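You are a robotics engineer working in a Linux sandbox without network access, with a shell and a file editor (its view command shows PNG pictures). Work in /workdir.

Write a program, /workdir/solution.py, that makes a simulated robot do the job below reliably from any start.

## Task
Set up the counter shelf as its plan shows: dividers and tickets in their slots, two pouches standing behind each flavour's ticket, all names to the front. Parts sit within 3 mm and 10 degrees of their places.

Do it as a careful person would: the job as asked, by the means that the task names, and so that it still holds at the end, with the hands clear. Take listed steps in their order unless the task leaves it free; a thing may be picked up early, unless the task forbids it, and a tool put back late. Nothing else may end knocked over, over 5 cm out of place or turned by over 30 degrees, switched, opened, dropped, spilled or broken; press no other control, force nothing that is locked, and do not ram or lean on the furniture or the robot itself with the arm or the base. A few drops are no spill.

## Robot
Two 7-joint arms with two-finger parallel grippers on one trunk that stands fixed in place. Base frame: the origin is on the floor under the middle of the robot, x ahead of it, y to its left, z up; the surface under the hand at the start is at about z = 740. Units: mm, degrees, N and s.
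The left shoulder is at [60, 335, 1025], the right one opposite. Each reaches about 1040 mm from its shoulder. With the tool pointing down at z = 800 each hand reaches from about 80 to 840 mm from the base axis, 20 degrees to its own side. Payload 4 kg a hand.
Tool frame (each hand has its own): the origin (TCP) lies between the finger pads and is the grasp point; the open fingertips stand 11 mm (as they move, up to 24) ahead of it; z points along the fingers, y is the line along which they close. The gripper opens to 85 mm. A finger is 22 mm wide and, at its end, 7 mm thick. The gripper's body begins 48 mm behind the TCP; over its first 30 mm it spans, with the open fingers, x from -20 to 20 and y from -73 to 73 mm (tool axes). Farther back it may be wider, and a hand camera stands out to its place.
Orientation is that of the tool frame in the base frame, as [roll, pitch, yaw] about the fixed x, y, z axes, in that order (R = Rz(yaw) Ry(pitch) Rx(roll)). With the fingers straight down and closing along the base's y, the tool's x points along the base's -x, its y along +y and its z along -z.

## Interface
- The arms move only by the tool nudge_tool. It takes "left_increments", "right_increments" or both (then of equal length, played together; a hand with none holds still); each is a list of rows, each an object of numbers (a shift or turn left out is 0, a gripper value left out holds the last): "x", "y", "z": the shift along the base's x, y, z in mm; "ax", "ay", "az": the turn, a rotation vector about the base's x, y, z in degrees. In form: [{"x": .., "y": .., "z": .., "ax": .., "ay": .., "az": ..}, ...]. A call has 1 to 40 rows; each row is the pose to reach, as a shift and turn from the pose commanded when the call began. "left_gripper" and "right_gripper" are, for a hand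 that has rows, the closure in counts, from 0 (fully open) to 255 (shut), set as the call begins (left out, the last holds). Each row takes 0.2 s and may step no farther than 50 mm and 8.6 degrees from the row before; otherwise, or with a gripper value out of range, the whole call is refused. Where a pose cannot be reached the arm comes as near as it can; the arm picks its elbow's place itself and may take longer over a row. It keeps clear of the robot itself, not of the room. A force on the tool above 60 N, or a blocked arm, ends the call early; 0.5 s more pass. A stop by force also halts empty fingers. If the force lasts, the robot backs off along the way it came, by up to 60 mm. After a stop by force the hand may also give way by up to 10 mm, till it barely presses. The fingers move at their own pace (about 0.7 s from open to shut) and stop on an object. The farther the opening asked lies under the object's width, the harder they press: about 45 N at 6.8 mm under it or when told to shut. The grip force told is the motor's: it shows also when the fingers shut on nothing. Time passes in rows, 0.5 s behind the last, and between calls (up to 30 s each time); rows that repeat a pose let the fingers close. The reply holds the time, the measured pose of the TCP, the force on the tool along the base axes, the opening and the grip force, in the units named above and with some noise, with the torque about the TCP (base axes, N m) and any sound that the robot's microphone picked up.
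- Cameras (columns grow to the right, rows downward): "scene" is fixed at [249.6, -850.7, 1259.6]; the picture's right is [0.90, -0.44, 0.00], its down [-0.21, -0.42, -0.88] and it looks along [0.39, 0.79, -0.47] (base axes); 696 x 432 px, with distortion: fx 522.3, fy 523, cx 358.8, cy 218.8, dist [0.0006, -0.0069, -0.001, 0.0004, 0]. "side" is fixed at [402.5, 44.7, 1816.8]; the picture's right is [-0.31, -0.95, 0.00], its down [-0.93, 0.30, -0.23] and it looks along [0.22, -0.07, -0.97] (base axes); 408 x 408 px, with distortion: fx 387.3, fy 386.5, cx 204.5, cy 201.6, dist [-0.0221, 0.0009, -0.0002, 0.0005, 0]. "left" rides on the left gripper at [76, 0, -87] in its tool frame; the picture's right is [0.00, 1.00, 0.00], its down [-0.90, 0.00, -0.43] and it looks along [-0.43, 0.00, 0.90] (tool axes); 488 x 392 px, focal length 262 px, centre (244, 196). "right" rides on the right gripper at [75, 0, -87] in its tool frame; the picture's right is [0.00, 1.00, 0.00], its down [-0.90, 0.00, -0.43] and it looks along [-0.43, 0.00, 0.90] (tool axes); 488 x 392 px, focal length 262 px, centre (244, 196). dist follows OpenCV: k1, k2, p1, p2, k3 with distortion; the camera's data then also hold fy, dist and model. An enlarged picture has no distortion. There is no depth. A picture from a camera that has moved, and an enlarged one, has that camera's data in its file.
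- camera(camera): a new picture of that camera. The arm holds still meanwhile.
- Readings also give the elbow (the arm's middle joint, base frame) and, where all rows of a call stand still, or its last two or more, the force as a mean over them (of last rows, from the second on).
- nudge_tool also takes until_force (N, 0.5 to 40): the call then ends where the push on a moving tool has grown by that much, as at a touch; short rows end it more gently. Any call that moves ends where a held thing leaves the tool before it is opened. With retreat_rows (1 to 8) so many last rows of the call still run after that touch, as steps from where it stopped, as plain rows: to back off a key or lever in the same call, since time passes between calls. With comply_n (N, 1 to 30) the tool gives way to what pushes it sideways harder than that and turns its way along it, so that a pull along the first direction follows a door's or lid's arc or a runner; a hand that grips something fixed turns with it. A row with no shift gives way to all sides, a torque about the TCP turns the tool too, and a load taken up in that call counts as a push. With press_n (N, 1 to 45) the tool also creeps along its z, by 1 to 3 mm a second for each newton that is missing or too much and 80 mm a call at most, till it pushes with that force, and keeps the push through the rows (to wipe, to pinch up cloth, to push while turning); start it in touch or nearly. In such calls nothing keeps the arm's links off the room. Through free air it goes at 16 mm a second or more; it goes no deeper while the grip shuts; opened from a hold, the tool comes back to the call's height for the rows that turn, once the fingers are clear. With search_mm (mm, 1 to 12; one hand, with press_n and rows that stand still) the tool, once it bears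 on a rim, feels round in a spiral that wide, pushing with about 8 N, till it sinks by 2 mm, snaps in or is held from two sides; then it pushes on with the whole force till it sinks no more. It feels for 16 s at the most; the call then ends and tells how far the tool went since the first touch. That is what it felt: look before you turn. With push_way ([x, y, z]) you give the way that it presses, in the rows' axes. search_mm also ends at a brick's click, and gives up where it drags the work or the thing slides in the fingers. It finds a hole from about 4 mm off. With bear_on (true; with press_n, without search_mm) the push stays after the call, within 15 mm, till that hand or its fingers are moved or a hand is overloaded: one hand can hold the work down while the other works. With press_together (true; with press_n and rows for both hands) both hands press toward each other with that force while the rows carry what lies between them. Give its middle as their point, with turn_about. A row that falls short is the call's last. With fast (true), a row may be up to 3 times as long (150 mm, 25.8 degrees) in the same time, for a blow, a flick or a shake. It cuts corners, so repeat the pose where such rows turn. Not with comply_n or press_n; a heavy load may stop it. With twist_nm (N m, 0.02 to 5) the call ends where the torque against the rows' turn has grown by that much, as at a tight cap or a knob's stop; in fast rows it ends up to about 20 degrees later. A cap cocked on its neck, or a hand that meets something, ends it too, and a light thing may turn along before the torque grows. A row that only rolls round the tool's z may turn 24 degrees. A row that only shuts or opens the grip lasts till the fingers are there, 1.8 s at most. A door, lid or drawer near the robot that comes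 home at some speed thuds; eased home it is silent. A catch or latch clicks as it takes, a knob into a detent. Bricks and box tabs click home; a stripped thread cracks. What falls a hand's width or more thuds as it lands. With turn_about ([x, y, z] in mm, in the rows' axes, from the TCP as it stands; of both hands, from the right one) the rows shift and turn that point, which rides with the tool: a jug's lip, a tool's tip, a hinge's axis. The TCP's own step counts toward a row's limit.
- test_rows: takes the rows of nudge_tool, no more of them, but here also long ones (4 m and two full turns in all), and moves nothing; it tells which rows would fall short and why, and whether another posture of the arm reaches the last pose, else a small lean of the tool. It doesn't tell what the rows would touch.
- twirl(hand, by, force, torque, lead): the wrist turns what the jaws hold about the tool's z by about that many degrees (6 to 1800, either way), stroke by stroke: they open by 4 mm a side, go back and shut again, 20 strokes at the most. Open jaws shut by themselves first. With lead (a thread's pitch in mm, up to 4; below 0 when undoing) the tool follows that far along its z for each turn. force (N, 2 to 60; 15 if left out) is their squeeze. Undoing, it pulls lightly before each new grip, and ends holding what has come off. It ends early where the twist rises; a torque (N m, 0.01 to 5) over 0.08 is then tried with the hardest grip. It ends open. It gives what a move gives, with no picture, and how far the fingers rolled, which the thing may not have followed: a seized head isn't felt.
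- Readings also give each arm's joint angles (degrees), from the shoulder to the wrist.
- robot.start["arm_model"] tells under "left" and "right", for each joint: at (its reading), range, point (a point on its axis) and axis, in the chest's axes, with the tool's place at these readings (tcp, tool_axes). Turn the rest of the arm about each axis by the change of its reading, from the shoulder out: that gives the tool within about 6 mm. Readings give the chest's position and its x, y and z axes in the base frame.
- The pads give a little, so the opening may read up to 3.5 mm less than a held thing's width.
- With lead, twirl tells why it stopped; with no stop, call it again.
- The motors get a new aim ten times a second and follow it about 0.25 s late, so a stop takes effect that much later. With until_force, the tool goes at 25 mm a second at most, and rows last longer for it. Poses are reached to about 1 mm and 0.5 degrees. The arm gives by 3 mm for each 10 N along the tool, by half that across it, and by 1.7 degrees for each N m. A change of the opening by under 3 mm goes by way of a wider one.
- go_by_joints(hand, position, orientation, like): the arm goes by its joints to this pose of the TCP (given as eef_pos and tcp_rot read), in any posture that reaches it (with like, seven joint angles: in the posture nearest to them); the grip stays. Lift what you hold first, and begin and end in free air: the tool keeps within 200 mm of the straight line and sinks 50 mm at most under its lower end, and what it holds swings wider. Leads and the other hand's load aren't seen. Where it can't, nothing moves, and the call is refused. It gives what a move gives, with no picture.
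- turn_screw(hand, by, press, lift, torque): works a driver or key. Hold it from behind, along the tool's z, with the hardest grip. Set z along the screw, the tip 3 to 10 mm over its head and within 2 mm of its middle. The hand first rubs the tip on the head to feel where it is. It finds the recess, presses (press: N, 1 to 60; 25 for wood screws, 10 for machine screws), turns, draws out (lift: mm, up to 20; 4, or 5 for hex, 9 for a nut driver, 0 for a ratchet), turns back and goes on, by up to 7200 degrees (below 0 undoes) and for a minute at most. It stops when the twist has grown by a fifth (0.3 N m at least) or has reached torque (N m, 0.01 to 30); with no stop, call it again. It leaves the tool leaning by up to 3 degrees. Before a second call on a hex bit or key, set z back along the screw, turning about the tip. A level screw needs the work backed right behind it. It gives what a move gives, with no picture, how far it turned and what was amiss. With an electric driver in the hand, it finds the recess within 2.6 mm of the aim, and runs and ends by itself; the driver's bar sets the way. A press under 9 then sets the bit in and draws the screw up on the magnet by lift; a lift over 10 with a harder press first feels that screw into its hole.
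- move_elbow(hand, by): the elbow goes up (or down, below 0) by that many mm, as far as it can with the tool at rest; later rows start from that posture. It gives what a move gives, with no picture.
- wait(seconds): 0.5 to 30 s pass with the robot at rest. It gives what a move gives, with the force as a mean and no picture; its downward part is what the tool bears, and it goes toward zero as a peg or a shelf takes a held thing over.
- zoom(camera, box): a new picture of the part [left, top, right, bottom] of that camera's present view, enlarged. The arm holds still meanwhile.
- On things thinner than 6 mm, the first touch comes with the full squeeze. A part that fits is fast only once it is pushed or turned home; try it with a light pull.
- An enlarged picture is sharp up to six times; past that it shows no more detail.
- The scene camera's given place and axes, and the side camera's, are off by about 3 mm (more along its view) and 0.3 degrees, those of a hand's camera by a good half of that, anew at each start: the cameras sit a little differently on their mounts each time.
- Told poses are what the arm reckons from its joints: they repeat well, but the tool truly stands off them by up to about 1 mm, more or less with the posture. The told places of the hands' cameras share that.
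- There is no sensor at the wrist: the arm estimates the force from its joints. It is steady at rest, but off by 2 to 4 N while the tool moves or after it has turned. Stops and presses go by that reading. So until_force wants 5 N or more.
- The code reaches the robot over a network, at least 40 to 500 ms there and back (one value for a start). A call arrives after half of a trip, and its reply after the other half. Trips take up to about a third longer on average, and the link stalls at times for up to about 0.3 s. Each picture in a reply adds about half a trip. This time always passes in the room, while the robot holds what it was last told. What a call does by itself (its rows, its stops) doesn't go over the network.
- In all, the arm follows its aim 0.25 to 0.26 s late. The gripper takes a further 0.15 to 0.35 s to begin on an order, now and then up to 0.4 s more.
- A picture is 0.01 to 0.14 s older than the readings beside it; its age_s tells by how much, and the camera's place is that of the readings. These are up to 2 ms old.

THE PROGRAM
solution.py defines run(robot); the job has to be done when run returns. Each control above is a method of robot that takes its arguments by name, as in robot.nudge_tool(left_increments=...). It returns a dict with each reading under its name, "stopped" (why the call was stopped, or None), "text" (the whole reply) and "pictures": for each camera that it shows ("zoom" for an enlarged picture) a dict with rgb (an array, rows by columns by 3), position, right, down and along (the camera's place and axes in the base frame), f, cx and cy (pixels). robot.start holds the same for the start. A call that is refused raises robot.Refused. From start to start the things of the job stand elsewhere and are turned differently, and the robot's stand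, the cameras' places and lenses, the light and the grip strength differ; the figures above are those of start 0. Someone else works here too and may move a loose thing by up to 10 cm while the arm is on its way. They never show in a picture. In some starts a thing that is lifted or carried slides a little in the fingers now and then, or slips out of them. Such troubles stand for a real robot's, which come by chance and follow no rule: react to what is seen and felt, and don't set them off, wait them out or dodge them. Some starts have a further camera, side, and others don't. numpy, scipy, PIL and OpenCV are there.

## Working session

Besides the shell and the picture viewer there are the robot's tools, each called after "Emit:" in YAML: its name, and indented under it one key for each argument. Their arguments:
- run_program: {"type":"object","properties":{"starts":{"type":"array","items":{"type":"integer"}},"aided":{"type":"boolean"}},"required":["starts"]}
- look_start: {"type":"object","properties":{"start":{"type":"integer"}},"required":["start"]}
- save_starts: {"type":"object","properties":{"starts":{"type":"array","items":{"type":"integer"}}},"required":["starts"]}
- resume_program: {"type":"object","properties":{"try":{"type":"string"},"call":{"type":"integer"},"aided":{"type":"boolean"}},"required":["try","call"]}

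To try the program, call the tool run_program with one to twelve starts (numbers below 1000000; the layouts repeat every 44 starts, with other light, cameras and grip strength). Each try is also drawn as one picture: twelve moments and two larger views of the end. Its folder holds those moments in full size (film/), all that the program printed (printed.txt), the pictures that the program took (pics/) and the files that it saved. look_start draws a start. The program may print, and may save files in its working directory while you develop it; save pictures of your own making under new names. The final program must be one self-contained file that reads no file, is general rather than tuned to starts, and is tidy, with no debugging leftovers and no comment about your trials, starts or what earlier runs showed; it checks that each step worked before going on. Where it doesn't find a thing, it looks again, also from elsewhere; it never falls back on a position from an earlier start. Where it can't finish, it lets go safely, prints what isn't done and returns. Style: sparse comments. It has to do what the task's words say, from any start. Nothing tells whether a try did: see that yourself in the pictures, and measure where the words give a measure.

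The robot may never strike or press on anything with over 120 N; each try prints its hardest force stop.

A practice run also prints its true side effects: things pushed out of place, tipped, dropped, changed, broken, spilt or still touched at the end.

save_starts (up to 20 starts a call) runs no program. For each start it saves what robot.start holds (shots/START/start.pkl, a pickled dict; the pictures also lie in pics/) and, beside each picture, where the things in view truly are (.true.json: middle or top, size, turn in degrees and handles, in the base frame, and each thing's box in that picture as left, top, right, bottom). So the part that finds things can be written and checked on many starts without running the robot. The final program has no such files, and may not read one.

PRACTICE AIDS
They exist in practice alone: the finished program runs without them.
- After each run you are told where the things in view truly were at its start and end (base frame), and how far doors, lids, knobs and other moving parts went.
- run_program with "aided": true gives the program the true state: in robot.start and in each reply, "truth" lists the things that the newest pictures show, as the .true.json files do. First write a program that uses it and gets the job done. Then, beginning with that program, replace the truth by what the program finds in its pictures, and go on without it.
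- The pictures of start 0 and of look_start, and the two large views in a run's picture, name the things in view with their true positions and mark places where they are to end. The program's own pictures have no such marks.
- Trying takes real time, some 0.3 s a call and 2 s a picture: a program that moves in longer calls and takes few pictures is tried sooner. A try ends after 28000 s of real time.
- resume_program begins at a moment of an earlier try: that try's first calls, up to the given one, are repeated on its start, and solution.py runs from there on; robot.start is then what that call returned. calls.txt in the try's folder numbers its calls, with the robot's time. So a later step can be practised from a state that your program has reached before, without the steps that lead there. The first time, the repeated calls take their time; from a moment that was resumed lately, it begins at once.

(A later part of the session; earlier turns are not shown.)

```bash
cd /workdir/dev && ls && wc -l p*.py d_*.py && cat mk.sh ed.py && cat p1_geom.py p2_shapes.py
```

```text
base0.py
build.py
colours.txt
d_log.py
d_only.py
d_room.py
d_survey.py
d_true.py
e1.py
e2.py
ed.py
fake.py
fing.py
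fing2.py
fing3.py
lg.sh
lib.py
mk.sh
p1_geom.py
p2_shapes.py
p3_vision.py
p4_arm.py
p5_counter.py
p6_job.py
t1.py
t10.py
t11.py
t12.py
t13.py
t14.py
t15.py
t16.py
t17.py
t18.py
t19.py
t2.py
t20.py
t21.py
t22.py
t23.py
t24.py
t25.py
t3.py
t4.py
t5.py
t6.py
t7.py
t8.py
t9.py
tri.py
u.py
v.py
w.py
  147 p1_geom.py
  359 p2_shapes.py
  263 p3_vision.py
  223 p4_arm.py
  279 p5_counter.py
  375 p6_job.py
   97 d_log.py
    1 d_only.py
   12 d_room.py
   20 d_survey.py
   24 d_true.py
 1800 total
#!/bin/sh
cd /workdir/dev && python3 build.py ../solution.py p1_geom.py p2_shapes.py p3_vision.py p4_arm.py p5_counter.py p6_job.py "$@" && wc -l ../solution.py
def sub(f,a,b,n=1):
    s=open('/workdir/dev/'+f).read()
    assert s.count(a)>=1 and (n==0 or s.count(a)==n),(f,a,s.count(a))
    open('/workdir/dev/'+f,'w').write(s.replace(a,b))
def cut(f,a,b,new):
    """replace from the start of a up to the start of b (None: the end)"""
    s=open('/workdir/dev/'+f).read()
    assert s.count(a)==1,(f,a,s.count(a))
    i=s.index(a); j=len(s) if b is None else s.index(b,i+1)
    open('/workdir/dev/'+f,'w').write(s[:i]+new+s[j:])
"""Sets up the counter shelf as its plan shows: dividers, then tickets, then pouches.

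Poses are 4x4 matrices, in mm. A thing's own axes are x to the right as seen from its front,
y to its back and z up, from the middle of its foot.
"""
import functools
import itertools
from collections import namedtuple

import cv2
import numpy as np
from numpy.linalg import inv, norm
from scipy.optimize import linear_sum_assignment
from scipy.spatial.distance import cdist
from scipy.spatial.transform import Rotation


# ---------------------------------------------------------------- geometry

def shift(x=0.0, y=0.0, z=0.0):
    pose = np.eye(4)
    pose[:3, 3] = x, y, z
    return pose


def turn(axes, degrees):
    pose = np.eye(4)
    pose[:3, :3] = Rotation.from_euler(axes, degrees, degrees=True).as_matrix()
    return pose


def motion(steps):
    """Poses from shifts and rotation vectors (..., 6)."""
    steps = np.asarray(steps, float)
    poses = np.tile(np.eye(4), steps.shape[:-1] + (1, 1))
    poses[..., :3, :3] = Rotation.from_rotvec(steps[..., 3:], degrees=True).as_matrix()
    poses[..., :3, 3] = steps[..., :3]
    return poses


def placed(pose, point):
    pose = pose.copy()
    pose[..., :3, 3] = point
    return pose


def apply(pose, points):
    return np.asarray(points, float) @ pose[:3, :3].T + pose[:3, 3]


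def unit(vectors):
    return vectors / np.maximum(norm(vectors, axis=-1, keepdims=True), 1e-9)


def dot(a, b):
    return (a * b).sum(-1)


def angle(a, b):
    return np.degrees(np.arccos(np.clip(dot(unit(a), unit(b)), -1, 1)))


def step_between(a, b):
    """Shift and rotation vector that take pose a to pose b."""
    spin = Rotation.from_matrix(b[:3, :3] @ a[:3, :3].T).as_rotvec(degrees=True)
    return np.r_[b[:3, 3] - a[:3, 3], spin]


def near(a, b, mm, degrees):
    step = step_between(a, b)
    return norm(step[:3]) <= mm and norm(step[3:]) <= degrees


UP = np.array([0.0, 0.0, 1.0])
CUBE = np.array(list(itertools.product((-1.0, 1.0), repeat=3)))


class Boxes:
    """Oriented boxes, for clearances and lines of sight."""

    def __init__(self, poses=(), halves=()):
        self.poses = np.reshape(poses, (-1, 4, 4))
        self.halves = np.reshape(halves, (-1, 3))

    @classmethod
    def spanning(cls, *spans):
        """From rows x0, x1, y0, y1, z0, z1."""
        spans = np.reshape(spans, (-1, 3, 2))
        return cls([shift(*span.mean(1)) for span in spans], np.ptp(spans, axis=2) / 2)

    def __add__(self, other):
        return Boxes(np.r_[self.poses, other.poses], np.r_[self.halves, other.halves])

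    def at(self, pose):
        return Boxes(pose @ self.poses, self.halves)

    def grown(self, mm):
        return Boxes(self.poses, self.halves + mm)

    def corners(self):
        local = CUBE * self.halves[:, None]
        return local @ self.poses[:, :3, :3].transpose(0, 2, 1) + self.poses[:, None, :3, 3]

    def extents(self):
        return dot(np.abs(self.poses[:, :3, :3]), self.halves[:, None])

    def gap(self, other, most=30.0):
        """Least clearance to the other boxes, by separating axes; below 0 they overlap."""
        offsets = other.poses[None, :, :3, 3] - self.poses[:, None, :3, 3]
        apart = (np.abs(offsets) - self.extents()[:, None] - other.extents()).max(2)
        i, j = np.nonzero(apart < most)
        if not len(i):
            return most
        a = self.poses[i, :3, :3].transpose(0, 2, 1)
        b = other.poses[j, :3, :3].transpose(0, 2, 1)
        crossed = np.cross(a[:, :, None], b[:, None]).reshape(-1, 9, 3) + 1e-6
        axes = np.concatenate([a, b, unit(crossed)], 1)
        gaps = np.abs(dot(axes, offsets[i, j][:, None]))
        for sides, halves in ((a, self.halves[i]), (b, other.halves[j])):
            gaps -= dot(np.abs(axes @ sides.transpose(0, 2, 1)), halves[:, None])
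        return min(most, gaps.max(1).min())

    def hit(self, origin, rays):
        """The multiple of each ray at which it first enters a box."""
        first = np.full(len(rays), np.inf)
        ways = unit(rays)
        for pose, half in zip(self.poses, self.halves):
            offset = pose[:3, 3] - origin
            beside = offset @ offset - half @ half
            close = np.nonzero(ways @ offset > (np.sqrt(beside) if beside > 0 else -np.inf))[0]
            if len(close):
                scale = 1 / (rays[close] @ pose[:3, :3] + 1e-12)
                middle, spread = offset @ pose[:3, :3] * scale, half * np.abs(scale)
                enter, leave = (middle - spread).max(1), (middle + spread).min(1)
                met = (enter < leave) & (enter > 0)
                first[close[met]] = np.minimum(first[close[met]], enter[met])
        return first


def bar(start, end, half_x, half_y):
    """A box round the line between two points."""
    start, end = np.asarray(start, float), np.asarray(end, float)
    z = unit(end - start)
    y = unit(np.cross(z, [1, 0, 0]))
    pose = shift(*(start + end) / 2)
    pose[:3, :3] = np.c_[np.cross(y, z), y, z]
    return Boxes([pose], [half_x, half_y, norm(end - start) / 2 + half_y])


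# ---------------------------------------------------------------- models of the things

Design = namedtuple('Design', 'ticket band front back disc fullness lean twist')
FLAVOURS = {
    'aloo sev': Design('blue', 'blue', 'beige', 'beige', 'yellow', 1.05, 2.0, -0.9),
    'ratlami sev': Design('orange', 'orange', 'sky', 'sky', 'gold', 1.13, -1.6, 0.8),
    'gathiya': Design('pink', 'pink', 'sage', 'sage', 'gold', 1.1, 1.2, -2.7),
    'pudina mix': Design('soot', 'black', 'brown', 'beige', 'green', 0.88, -0.9, -0.9),
}

# Mean and spread of log brightness, redness and yellowness, in pictures balanced on the table.
COLOURS = {
#COLOURS
}
INK = {name: index for index, name in enumerate(COLOURS)}

ROW_X = (-135, -45, 45, 135)
DIVIDER_X = (-90, 0, 90)
DIVIDER_Y, TICKET_Y = 9.0, -56.0
BACK_CELL_Y, FRONT_CELL_Y = 28.7, -19.8
TABLE_Z, SHELF_Z = 740.0, 14.0
POUCH_HEIGHT = 104.5
FRAME_WALLS = ((-183, 183, 61, 64, SHELF_Z, 74.5),
               (-183, -180, -46, 61, SHELF_Z, 48), (180, 183, -46, 61, SHELF_Z, 48))

Grasp = namedtuple('Grasp', 'tool width opening cost shallow')
Outline = namedtuple('Outline', 'points tangents normals beyond inks')
Skin = namedtuple('Skin', 'points normals areas inks')


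def fingertip(width):
    """How far the fingertips stand ahead of the TCP at an opening."""
    return np.sqrt(57 ** 2 - (width / 2 - 6) ** 2) - 32.7


@functools.cache
def hand_boxes(width, margin=0):
    half, tip = width / 2, fingertip(width)
    crank = (0, 56 + 0.3 * half - 0.0037 * half ** 2, -62 - 0.6 * half)
    finger = Boxes.spanning((-11, 11, 0, 7, -38, 0), (-8, 8, 7, 13.5, -38, -6),
                            (-15, 15, 0, 13, -47, -34), (-13, 13, 13, 31, -52, -39))
    finger = (finger.at(shift(0, half, tip)) + bar((0, half + 7, tip - 46), (0, 13, -73), 19, 6)
              + bar((0, half + 25, tip - 46), crank, 14, 6) + bar(crank, (0, 31, -80), 6, 6))
    body = Boxes.spanning((-38, 38, -17, 17, -90, -52), (-20, 20, -42, 42, -95, -62),
                          (-39, 39, -39, 39, -250, -90), (-57, -32, -22, 22, -122, -74),
                          (60, 100, -17, 17, -117, -74), (35, 80, -48, 48, -170, -130),
                          (-48, 48, -48, 48, -355, -250))
    return finger + finger.at(turn('z', 180)) + body.grown(margin)


def grasps_at(tips, closing, approach, width, opening, cost, shallow=False):
    """Both grasps that end with the fingertips either side of a point; a shallow one feels for the floor."""
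    found = []
    for y in (np.array(closing, float), -np.array(closing, float)):
        tool = shift(*(tips - fingertip(width) * approach))
        tool[:3, :3] = np.c_[np.cross(y, approach), y, approach]
        found.append(Grasp(tool, width, opening, cost, shallow))
    return found


def slanted(axis, degrees):
    return -turn(axis, degrees)[:3, 2]


def loft(rings):
    """The faces of a solid, from its counter-clockwise sections, lowest first."""
    rings = np.asarray(rings, float)
    faces = [rings[0][::-1], rings[-1]]
    for low, high in zip(rings, rings[1:]):
        faces += [np.array([low[k - 1], low[k], high[k], high[k - 1]]) for k in range(len(low))]
    return faces


def block(x0, x1, y0, y1, z0, z1):
    return loft([[(x0, y0, z), (x1, y0, z), (x1, y1, z), (x0, y1, z)] for z in (z0, z1)])


def area_vector(face):
    return np.cross(face, np.roll(face, -1, 0)).sum(0) / 2


def spaced(length, spacing):
    count = max(1, round(length / spacing))
    return (np.arange(count) + 0.5) / count


class Shape:
    """What is known of a kind of thing: its boxes, outline, coloured skin and grasps."""
    spacing, hollow, slots = 3.0, False, ()
    twins = stances = (np.eye(4),)

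    def __init__(self, spans, solids=None, prints=()):
        self.boxes = Boxes.spanning(*spans)
        corners = self.boxes.corners().reshape(-1, 3)
        self.middle = (corners.min(0) + corners.max(0)) / 2
        solids = solids or [block(*span) for span in spans]
        self.vertices = np.unique(np.vstack([face for solid in solids for face in solid]), axis=0)
        self.outline = self.sample_edges(solids, prints)
        self.skin = self.sample_faces([face for solid in solids for face in solid])

    def ink(self, point, normal):
        raise NotImplementedError

    def oriented(self, pose, views, cover):
        return pose

    def lowest(self, poses):
        return (poses[..., 2, :3] @ self.vertices.T).min(-1) + poses[..., 2, 3]

    def resting(self, pose, floor=TABLE_Z):
        return shift(z=floor - self.lowest(pose)) @ pose

    def distance(self, a, b):
        """How far any corner lies apart in two poses."""
        return min(norm(apply(a, self.vertices) - apply(b @ twin, self.vertices), axis=1).max()
                   for twin in self.twins)

    def sample_edges(self, solids, prints):
        edges = [(a, b, normal, -normal) for a, b, normal in prints]
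        for solid in solids:
            sides = {(tuple(a), tuple(b)): unit(area_vector(face))
                     for face in solid for a, b in zip(np.roll(face, 1, 0), face)}
            edges += [(np.array(a), np.array(b), sides[a, b], sides[b, a]) for a, b in sides]
        rows = []
        for a, b, normal, beyond in edges:
            tangent = unit(b - a)
            inward = np.cross(normal, tangent)
            for point in a + np.outer(spaced(norm(b - a), self.spacing), b - a):
                rows.append((point, tangent, normal, beyond, INK[self.ink(point + inward, normal)]))
        return Outline(*map(np.array, zip(*rows)))

    def sample_faces(self, faces):
        rows = []
        for face in faces:
            for k in range(len(face) // 2 - 1):
                a, b, c, d = quad = face[[k, k + 1, -k - 2, -k - 1]]
                area = area_vector(quad)
                cells = list(itertools.product(spaced(norm(b - a), 2 * self.spacing),
                                               spaced(norm(c - b), 2 * self.spacing)))
                for u, v in cells if norm(area) > len(cells) * self.spacing ** 2 / 2 else ():
                    point = (a + u * (b - a)) * (1 - v) + (d + u * (c - d)) * v
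                    rows.append((point, unit(area), norm(area) / len(cells),
                                 INK[self.ink(point, unit(area))]))
        return Skin(*map(np.array, zip(*rows)))


class Fixture(Shape):
    spacing, hollow = 5.0, True

    def __init__(self, colour, spans, solids=None):
        self.colour = colour
        super().__init__(spans, solids)

    def ink(self, point, normal):
        return self.colour


def frame_shape():
    spans = [(-183, 183, -64, 64, 0, SHELF_Z), *FRAME_WALLS]
    for x in ROW_X:
        spans.append((x - 34, x + 34, TICKET_Y - 5.3, TICKET_Y + 5.3, SHELF_Z, 25.5))
        spans += [(x - 34, x + 34, y - 2, y + 2, SHELF_Z, 21.5) for y in (-44, 4.4, 53)]
    for x in DIVIDER_X:
        spans += [(x - 5.3, x + 5.3, *ends, SHELF_Z, 27.5) for ends in ((-46.5, -26.5), (42, 61))]
    return Fixture('slate', spans)


def tray_shape():
    spans = [(-110, 110, -125, 125, 0, 4)]
    spans += [(x - 2.5, x + 2.5, -120, 120, 4, 10) for x in (-107, 107)]
    spans += [(-105, 105, y - 2.5, y + 2.5, 4, 10) for y in (-122, 122)]
    rings = [[(-x, -y, z), (x, -y, z), (x, y, z), (-x, y, z)]
             for x, y, z in ((106, 121, 0), (110, 125, 10))]
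    return Fixture('steel', spans, [loft(rings)])


def rack_shape():
    spans = [(-160, 160, -55, 55, 0, 8)]
    spans += [(x - 5, x + 5, -30, 30, 8, 16) for x in (-36, 0, 36)]
    spans += [(x - 22, x + 22, y - 5, y + 5, 8, 16) for x in (-115, 115) for y in (-24, 24)]
    return Fixture('walnut', spans)


class Plate(Shape):
    """A divider or a ticket; slots are its places in the rack."""
    spacing, seating_depth, seating_force = 2.0, 3, 10
    ON_EDGE = [turn('y', roll) for roll in (0, 90, 180, 270)]
    FLIPS = [shift(z=18) @ turn('yz', flips) @ shift(z=-18)
             for flips in itertools.product((0, 180), repeat=2)]
    footings = [turn('x', 90), turn('x', -90)]
    stances = footings + ON_EDGE

    def __init__(self, length, prints=()):
        super().__init__([(-length / 2, length / 2, -1.5, 1.5, 0, 36)], prints=prints)
        self.grasps = []
        for x in (0, length / 2 - 14, 14 - length / 2):
            for lean in range(-170, 181, 10):
                approach = slanted('y', lean)
                tips = (x, 0, 18) - approach * (1 + 8 * abs(approach[0] * approach[2]))
                if x * approach[0] <= 1 and (x or abs(approach[0]) < 0.8):
                    self.grasps += grasps_at(tips, (0, 1, 0), approach, 3, 20,
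                                             1.5 * bool(x) + min((lean / 25) ** 2, 2.5))
            for lean, side in itertools.product((0, 20, 35, 50, 60, 70), (1, -1)):
                if x or not lean:
                    self.add_span((x, 0, 18), (0, 0, 1), 36, side, lean * np.sign(x) * side)

    def add_span(self, point, closing, width, side, lean):
        """A grasp by two edges, for a plate that lies on the given side."""
        approach = motion(np.r_[0, 0, 0, lean * np.array(closing)])[:3, 1] * side
        tips = np.add(point, (0, side * (0.9 - 11 * np.sin(np.radians(abs(lean)))), 0))
        for slack, cost in ((14, 2), (6, 4)):
            self.grasps += grasps_at(tips, closing, approach, width, width + slack, cost, shallow=True)


class Divider(Plate):
    twins = Plate.FLIPS
    slots = [shift(x, 0, 8) @ turn('z', 90) for x in (-36, 0, 36)]

    def __init__(self):
        super().__init__(102)

    def ink(self, point, normal):
        return 'white'


class Ticket(Plate):
    slots = [shift(x, y, 8) for x in (-115, 115) for y in (-24, 24)]
    PLAIN, LABEL, NAME = (np.array(list(itertools.product(xs, [-1.5], zs))) for xs, zs in (
        ((-25, -23, -21, 21, 23, 25), (15, 17, 19)), (range(-10, 11, 2), (15, 17, 19)),
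        (range(-16, 17, 2), (27, 28, 29, 30))))

    def __init__(self, colour):
        self.colour = colour
        label = np.array([(-15, -1.5, 11), (15, -1.5, 11), (15, -1.5, 22.5), (-15, -1.5, 22.5)])
        super().__init__(60, [(a, b, np.array([0, -1.0, 0])) for a, b in zip(np.roll(label, 1, 0), label)])
        self.skin.areas[(self.skin.normals[:, 1] < -0.5) & (abs(self.skin.points[:, 2] - 28) < 4)] = 0
        for lean, side in itertools.product(range(-70, 71, 14), (1, -1)):
            self.add_span((0, 0, 18 - lean / 7), (1, 0, 0), 60, side, lean * side)

    def ink(self, point, normal):
        on_label = normal[1] < -0.5 and abs(point[0]) < 15 and 11 < point[2] < 22.5
        return 'yellow' if on_label else self.colour

    def print_shown(self, pose, view, cover):
        """Above 0 where the view shows the price label and the name as this pose has them."""
        patches = [apply(pose, patch) for patch in (self.PLAIN, self.LABEL, self.NAME)]
        plain, label, name = (patch[view.sees(patch, cover)] for patch in patches)
        frontal = -unit(view.eye - pose[:3, 3]) @ pose[:3, 1]
        score = 0.0
        for patch, mixture in ((label, (0, 1, -1)), (name, (0, 1, 0))):
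            if min(len(plain), len(patch)) > 7 and frontal > 0.2:
                ground, ink = (np.log(view.sample(view.project(points)[0]) + 12).mean(0) @ mixture
                               for points in (plain, patch))
                score += frontal * np.clip(ink - ground - 0.17, -0.2, 0.2)
        return score

    def oriented(self, pose, views, cover):
        """Of the four poses with this outline, the one that its print bears out."""
        scores = [sum(self.print_shown(pose @ flip, view, cover) for view in views) for flip in self.FLIPS]
        return pose @ self.FLIPS[np.argmax(scores)] if max(scores) > scores[0] + 0.06 else pose


class Pouch(Shape):
    seating_depth, seating_force = 1.5, 7
    footings = stances = (np.eye(4), turn('x', 98), turn('x', -98))
    LEVELS = (0, 15, 32, 50, 66, 80, 92, POUCH_HEIGHT)
    HALF_WIDTHS = (28.3, 27.7, 28, 29.2, 30.8, 32.4, 33.7, 34)
    HALF_DEPTHS = (13.8, 14, 13.5, 11.5, 8.5, 4.5, 0.6, 0.3)

    def __init__(self, design):
        self.design = design
        rings = []
        for z, half in zip(self.LEVELS, self.HALF_WIDTHS):
            xs = np.array([-half, -19.5, 0, 19.5, half])
            rings.append([self.surface(x * -side, z, side) for side in (-1, 1) for x in xs])
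        across = np.array([-27, -19.5, 0, 19.5, 27])
        around = np.linspace(0, 2 * np.pi, 25)
        lines = [(1, [(-x, 80.5) for x in across]), (-1, [(x, 70) for x in across]),
                 (-1, [(x, 58) for x in across]),
                 (-1, np.c_[23 * np.cos(around), 34 + 21 * np.sin(around)])]
        prints = []
        for side, line in lines:
            points = [self.surface(x, z, side) for x, z in line]
            prints += [(a, b, unit(np.array([(a[0] + b[0]) / 100, side, 0.1])))
                       for a, b in zip(points, points[1:])]
        super().__init__([(-30, 30, -14, 14, 0, 45), (-31.5, 31.5, -11.5, 11.5, 45, 66),
                          (-33, 33, -7.5, 7.5, 66, 84), (-34, 34, -2.5, 2.5, 84, POUCH_HEIGHT)],
                         [loft(rings)], prints)
        self.grasps = []
        for lean in range(-50, 51, 10):
            approach = slanted('y', lean)
            self.grasps += grasps_at((0, 0, 96) + 5 * approach, (0, 1, 0), approach, 6, 30, 6)
        for lean in range(-80, 81, 5):
            approach = slanted('x', lean)
            height, depth, width = (np.interp(abs(lean), (30, 70), ends)
                                    for ends in ((85, 52), (9, 3), (68, 64.4)))
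            self.grasps += grasps_at((0, 0, height) + depth * approach, (1, 0, 0), approach,
                                     width, width + 11, (lean / 60) ** 2)
        for lean, (height, width) in itertools.product(range(-140, 141, 20), ((22, 58), (45, 61), (72, 66))):
            approach = slanted('x', lean)
            if (POUCH_HEIGHT * (abs(lean) < 90) - height) * -approach[2] < 45:
                self.grasps += grasps_at((0, 0, height) + 4 * approach, (1, 0, 0), approach,
                                         width, width + 7, 4)

    def surface(self, x, z, side):
        half = np.interp(z, self.LEVELS, self.HALF_WIDTHS)
        shoulder = np.interp(z, (0, 40), (0.93, 0.7))
        depth = np.interp(z, self.LEVELS, self.HALF_DEPTHS) * np.interp(z, (0, 45), (1, self.design.fullness))
        bulge = max(0.3, depth * np.interp(abs(x), (0, 19.5, half), (1, shoulder, 0)))
        warp = (self.design.lean + self.design.twist * x / 34) * (z / POUCH_HEIGHT) ** 3
        return np.array([x, side * bulge + warp, z])

    def ink(self, point, normal):
        x, _, z = point
        if normal[1] > 0:
            return self.design.band if z > 80.5 else self.design.back
        if np.hypot(x / 23, (z - 34) / 21) < 1:
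            return self.design.disc
        if 58 < z < 70:
            return self.design.back
        return self.design.band if z > 49 else self.design.front


class Pads(Shape):
    """The grey sides of the open finger pads, in the tool's frame."""
    spacing = 1.3
    INNER, OUTER, HEEL, TIP = 44.15, 49.45, -26.3, 8.7

    def __init__(self):
        prints = []
        for y0, y1 in ((self.INNER, self.OUTER), (-self.OUTER, -self.INNER)):
            strip = np.array([(11, y0, self.HEEL), (11, y1, self.HEEL),
                              (11, y1, self.TIP), (11, y0, self.TIP)])
            prints += [(a, b, np.array([1.0, 0, 0])) for a, b in zip(np.roll(strip, 1, 0), strip)]
        self.outline = self.sample_edges((), prints)

    def ink(self, point, normal):
        return 'pad'


class Thing:
    def __init__(self, name, shape, pose=None):
        self.name, self.shape, self.pose = name, shape, pose

    def boxes(self):
        return self.shape.boxes.at(self.pose)

    def middle(self):
        return apply(self.pose, self.shape.middle)

    def fills(self, place):
        middle = shift(*self.shape.middle)
        return (self.shape is place.shape and self.pose is not None and
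                any(near(self.pose @ twin @ middle, place.pose @ middle, 2.5, 8) for twin in self.shape.twins))

    def surroundings(self, mm):
        return self.boxes().grown(mm).corners().reshape(-1, 3)
```

```bash
cd /workdir/dev && cat p3_vision.py
```

```text
# ---------------------------------------------------------------- vision

WOOD = np.array([150, 116, 80], np.float32)
Fit = namedtuple('Fit', 'pose support count')


def tints(rgb):
    red, green, blue = np.moveaxis(np.log(rgb + 12), -1, 0)
    return np.stack([np.log(rgb.mean(-1) + 12), red - green, green - blue], -1)


def balance(rgb):
    """The gains that give the table, which fills most of the picture, its known colour."""
    colours = rgb.reshape(-1, 3)
    _, red, yellow = tints(colours).T
    wooden = (red > 0.06) & (yellow > 0.15)
    return WOOD / np.median(colours[wooden], 0) if wooden.mean() > 0.02 else np.float32(1)


def likeness(rgb):
    """How likely each colour is under each ink (last axis)."""
    light, red, yellow = np.moveaxis(tints(rgb), -1, 0)[..., None]
    light_0, red_0, yellow_0, *spreads = np.array(list(COLOURS.values()), np.float32).T
    hue = np.arctan2(yellow_0, red_0)
    red, yellow = red - red_0, yellow - yellow_0
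    offsets = (light - light_0, red * np.cos(hue) + yellow * np.sin(hue),
               yellow * np.cos(hue) - red * np.sin(hue))
    distance = sum((offset / spread) ** 2 for offset, spread in zip(offsets, spreads))
    return (1 + distance / 5) ** -4 * np.sqrt(5e-4 / np.prod(spreads, 0))


class View:
    """A picture with its camera's pose and the parts of the robot that may hide things."""

    def __init__(self, picture, pose, gain, robot):
        self.rgb = cv2.GaussianBlur(picture['rgb'].astype(np.float32) * gain, (0, 0), 0.7)
        self.pose, self.robot, self.anchored = pose, robot, False
        self.focal, self.centre = picture['f'], np.array([picture['cx'], picture['cy']]) - 0.5
        self.size = np.array(self.rgb.shape[1::-1])

    @property
    def eye(self):
        return self.pose[:3, 3]

    def project(self, points):
        local = (points - self.eye) @ self.pose[:3, :3]
        depth = np.maximum(local[..., 2], 1)
        return local[..., :2] / depth[..., None] * self.focal + self.centre, depth

    def rays(self, pixels):
        return np.c_[(pixels - self.centre) / self.focal, np.ones(len(pixels))] @ self.pose[:3, :3].T

    def contains(self, pixels):
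        return ((pixels >= 3) & (pixels < self.size - 4)).all(-1)

    def sample(self, pixels):
        flat = pixels.astype(np.float32).reshape(len(pixels), -1, 2)
        found = cv2.remap(self.rgb, flat, None, cv2.INTER_LINEAR, borderMode=cv2.BORDER_REPLICATE)
        return found.reshape(pixels.shape[:-1] + (3,))

    def sees(self, points, cover):
        seen = self.contains(self.project(points)[0])
        seen[seen] = (self.robot + cover).hit(self.eye, points[seen] - self.eye) > 1
        return seen

    def visible_outline(self, shape, pose, cover):
        outline = shape.outline
        sight = unit(apply(inv(pose), self.eye) - outline.points)
        printed = dot(outline.normals, outline.beyond) < -0.99
        chosen = np.nonzero((dot(outline.normals, sight) > 0.3 * printed)
                            & (dot(outline.beyond, sight) <= 0))[0]
        if shape.hollow:
            cover = cover + shape.boxes.at(pose).grown(-0.2)
        return chosen[self.sees(apply(pose, outline.points[chosen]), cover)]

    def find_edges(self, shape, pose, chosen, reach):
        """For outline points: the plane through the eye and the edge seen near each, and its worth."""
        outline, each = shape.outline, np.arange(len(chosen))
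        points = apply(pose, outline.points[chosen])
        pixels, depth = self.project(points)
        along = unit(self.project(points + outline.tangents[chosen] @ pose[:3, :3].T)[0] - pixels)
        stride = np.clip(reach * self.focal / depth / 12, 0.6, 4)[:, None]
        outward = np.c_[-along[:, 1], along[:, 0]] * stride
        across = pixels[:, None] + np.arange(-17, 18)[:, None] * outward[:, None]
        beside = np.arange(-2, 3)[:, None] * (along * np.maximum(stride, 1))[:, None, None]
        profile = self.sample(across[:, :, None] + beside).mean(2)

        before, after = profile[:, 2:-6] + profile[:, 3:-5], profile[:, 5:-3] + profile[:, 6:-2]
        change = (after - before) / ((after + before) / 2 + 50)
        grey = change.mean(-1)
        contrast = np.sqrt(grey ** 2 + 3 * ((change - grey[..., None]) ** 2).sum(-1))
        slope = norm(after - before, axis=-1)

        alike = likeness(profile)
        own = np.sqrt(alike[each, :, outline.inks[chosen]] / (alike.max(-1) + 0.003))
        own = (own[:, :-3] + own[:, 1:-2] + own[:, 2:-1] + own[:, 3:]) / 4
        inside, outside = own[:, :-7], own[:, 7:]
        worth = np.tanh(np.maximum(contrast[:, 1:-1] - 0.02, 0) / 0.13)
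        worth *= 0.1 + 0.4 * inside + 0.6 * np.maximum(inside - outside, 0)
        worth *= (slope[:, 1:-1] >= slope[:, :-2]) & (slope[:, 1:-1] >= slope[:, 2:])
        mm = np.arange(-12, 13) * stride * (depth / self.focal)[:, None]
        best = (worth * np.exp(-0.7 * (mm / reach) ** 2)).argmax(1)
        left, peak, right = (slope[each, best + k] for k in range(3))
        offset = best - 12 + np.clip((right - left) / (4 * peak - 2 * left - 2 * right + 1e-6), -1, 1)
        pixels = pixels + offset[:, None] * outward
        planes = unit(np.cross(self.rays(pixels), self.rays(pixels + 10 * along)))
        return planes, worth[each, best], depth / self.focal


def fit_outline(views, shape, start, cover, freedom, axes=None, reaches=(6, 4, 2.5, 1.5, 1.5)):
    """Moves a shape onto the edges in the views; freedom is its expected play along and about the axes."""
    if axes is None:
        axes = shift(*apply(start, shape.middle))
    stiffness = np.diag(1 / np.square(freedom))
    step, pose, back = np.zeros(6), start, inv(axes)
    for reach in reaches:
        found = []
        for view in views:
            chosen = view.visible_outline(shape, pose, cover)
            if len(chosen):
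                planes, worth, grain = view.find_edges(shape, pose, chosen, reach)
                doubt = norm(pose[:3, 3] - view.eye) / 600
                trust = 1 / (1 + 4 * grain ** 2 + doubt ** 2 * len(chosen) / 8)
                found.append((shape.outline.points[chosen], planes, planes @ view.eye, worth, grain, trust))
        if not found:
            return Fit(start, 0.0, 0)
        model, planes, levels, worth, grain, trust = map(np.concatenate, zip(*found))
        for scale in (reach, reach / 2, reach / 3, reach / 3):
            points = apply(pose, model)
            misses = dot(points, planes) - levels
            normals = planes @ axes[:3, :3]
            slopes = np.c_[normals, np.radians(np.cross(apply(back, points) - step[:3], normals))]
            weighted = slopes.T * trust * worth / (1 + (misses / (scale + grain / 2)) ** 2) ** 2
            step -= np.linalg.solve(weighted @ slopes + stiffness, weighted @ misses + stiffness @ step)
            pose = axes @ motion(step) @ back @ start
    misses = dot(apply(pose, model), planes) - levels
    agreeing = np.minimum(worth / 0.35, 1) * np.exp(-(misses / (1.1 + grain)) ** 2)
    return Fit(pose, agreeing.mean(), len(model))


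def fit_widely(views, shape, start, cover, freedom, stride, axes=None, rounds=1):
    """Like fit_outline, but also tries starts a stride aside along the first two axes."""
    ways = np.eye(3)[:2] if axes is None else axes[:3, :2].T
    best = Fit(start, -1.0, 0)
    for _ in range(rounds):
        before = best
        for step in itertools.product((0, -stride, stride), repeat=2):
            fit = fit_outline(views, shape, shift(*step @ ways) @ before.pose, cover, freedom, axes,
                              (stride, stride / 2))
            if fit.support > best.support + 0.02:
                best = fit
        if best is before:
            break
    return fit_outline(views, shape, best.pose, cover, freedom, axes, (3, 2, 1.5))


def fit_pads(view, pads, tool):
    outline = pads.outline
    inward = np.cross(outline.normals, outline.tangents) * 0.8
    offsets = np.mgrid[-6:6.1:0.75, -6:6.1:0.75, -10:10.1:2].reshape(3, -1).T @ view.pose[:3, :3].T
    inside, outside = (tints(view.sample(view.project(apply(tool, points) + offsets[:, None])[0]))[..., 0]
                       for points in (outline.points + inward, outline.points - inward))
    behind_tips = outline.points[:, 2] < 0
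    best = np.clip(inside - outside, -1, 0.8)[:, behind_tips].sum(1).argmax()
    return fit_outline([view], pads, shift(*offsets[best]) @ tool, Boxes(),
                       (10, 10, 20, 0.05, 0.05, 3), view.pose, (1.5, 1, 1))


class Evidence:
    """For each pixel of a view and each ink: how much better than the background it explains the pixel."""

    def __init__(self, view, table):
        self.view = view
        self.columns, rows = view.size // 2
        self.rays = view.rays(np.mgrid[:rows, :self.columns].reshape(2, -1)[::-1].T * 2 + 0.5)
        small = cv2.resize(view.rgb[:2 * rows, :2 * self.columns], None, fx=0.5, fy=0.5)
        self.alike = likeness(small.reshape(-1, 3))
        self.free = view.robot.hit(view.eye, self.rays)
        anything, on_table = self.alike.max(1), np.isfinite(table.hit(view.eye, self.rays))
        self.alike[:, [INK['steel'], INK['walnut']]] += 0.08 * anything[:, None]
        self.rival = np.where(on_table, self.alike[:, INK['wood']], anything) + 0.12 * anything + 0.003

    def add(self, boxes, colours=COLOURS):
        """Makes boxes part of the background, as far as they show one of the colours."""
        depth = boxes.hit(self.view.eye, self.rays)
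        shown = np.nonzero(depth < self.free)[0]
        alike = self.alike[shown][:, [INK[colour] for colour in colours]].max(1)
        self.rival[shown] = np.maximum(self.rival[shown], 1.12 * alike)
        self.free = np.minimum(self.free, depth + 6)

    def gain(self, cells, inks):
        return np.clip(np.log((self.alike[cells, inks] + 0.002) / self.rival[cells]), -2, 2) / 2

    def score(self, skin, poses):
        """The evidence for a skin at each pose, and the area seen."""
        scores, view = np.zeros((2, len(poses))), self.view
        pixels, depth = view.project(poses[:, :3, 3])
        margin = norm(skin.points, axis=1).max() * view.focal / depth[:, None]
        shown = (abs(pixels - view.size / 2) < view.size / 2 + margin).all(1)
        turns = poses[shown, :3, :3].transpose(0, 2, 1)
        points = skin.points @ turns + poses[shown, None, :3, 3]
        pixels, depth = view.project(points)
        seen = view.contains(pixels)
        cells = ((pixels + 0.5) / 2).astype(int)
        cells = (cells[..., 1] * self.columns + cells[..., 0]) * seen
        sight = turns @ unit(view.eye - points.mean(1))[..., None]
        areas = np.maximum(sight[..., 0] @ skin.normals.T, 0) * skin.areas
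        areas *= seen & (depth < self.free[cells])
        scores[:, shown] = dot(areas, self.gain(cells, skin.inks)), areas.sum(1)
        return scores

    def proposals(self, shape, floors, count, rng):
        """Resting poses that put some patch of the skin on a pixel of its colour."""
        skin, stances = shape.skin, np.array([shape.resting(stance, 0) for stance in shape.stances])
        poses = motion(rng.uniform(0, 360, (count, 1)) * np.eye(6)[5]) @ rng.choice(stances, count)
        patches, cells = rng.integers(len(skin.inks), size=count), np.zeros(count, int)
        for ink in np.unique(skin.inks):
            chance = np.maximum(self.gain(slice(None), ink), 0.01) ** 2 * (self.rays[:, 2] < -0.25)
            chance = np.cumsum(chance * (self.free > 150), dtype=float)
            chosen = skin.inks[patches] == ink
            cells[chosen] = np.searchsorted(chance, rng.uniform(0, chance[-1], chosen.sum()))
        rays, eye = self.rays[cells], self.view.eye
        poses[:, 2, 3] += TABLE_Z + rng.choice(floors, count)
        points = dot(poses[:, :3, :3], skin.points[patches, None]) + poses[:, :3, 3]
        poses[:, :3, 3] += eye + rays * (points[:, 2:] - eye[2]) / rays[:, 2:] - points
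        return poses[dot(dot(poses[:, :3, :3], skin.normals[patches, None]), rays) < 0]


def varied(poses, middles, scores, count):
    """The indices of good poses, sparing those much like a better one."""
    order = np.argsort(-scores)[:900]
    apart, turns = cdist(middles[order], middles[order]), poses[order, :3, :3].reshape(-1, 9)
    same_spot = np.tril(apart < 50, -1)
    same_pose = same_spot & (apart < 15) & (turns @ turns.T > 2.75)
    ranks = (1 + np.arange(len(order))) * (1 + same_spot.sum(1)) * (1 + same_pose.sum(1) * 40 / count) ** 2
    return order[np.argsort(ranks)[:count]]


def search(shape, evidences, rng):
    """The poses at which a shape's colours fit the views best."""
    floors = (0,) if shape.hollow else (0, 0, 4, 10, 20, 45)
    poses = np.concatenate([evidence.proposals(shape, floors, max(1500, 6000 // len(evidences)), rng)
                            for evidence in evidences])
    patches = rng.permutation(len(shape.skin.inks))[:140]
    skin = Skin(*(part[patches] for part in shape.skin))
    for spread, kept in ((12, 150), (9, 100), (7, 80), (5, 60), (4, 50), (3, 40), (2, 30), (0, 7)):
        middles = poses[:, :3, :3] @ shape.middle + poses[:, :3, 3]
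        scores = sum(evidence.score(skin, poses)[0] for evidence in evidences)
        scores -= abs(scores) * np.interp(shape.lowest(poses) - TABLE_Z, (15, 55, 110), (0, 0.15, 1))
        best = varied(poses, middles, scores, kept)
        if not spread or not len(best):
            return list(poses[best])
        parents = np.repeat(best, 8)
        steps = rng.normal(0, spread, (len(parents), 6)) * (0.7, 0.7, 0.5, 1.2, 1.2, 1.2)
        steps[::8] = 0
        steps[::1 if shape.hollow else 2, 2:5] = 0
        poses = poses[parents]
        poses[:, :3, 3] -= middles[parents]
        poses = motion(steps) @ poses
        poses[:, :3, 3] += middles[parents]
        poses[:, 2, 3] += np.maximum(TABLE_Z - shape.lowest(poses), 0)
```

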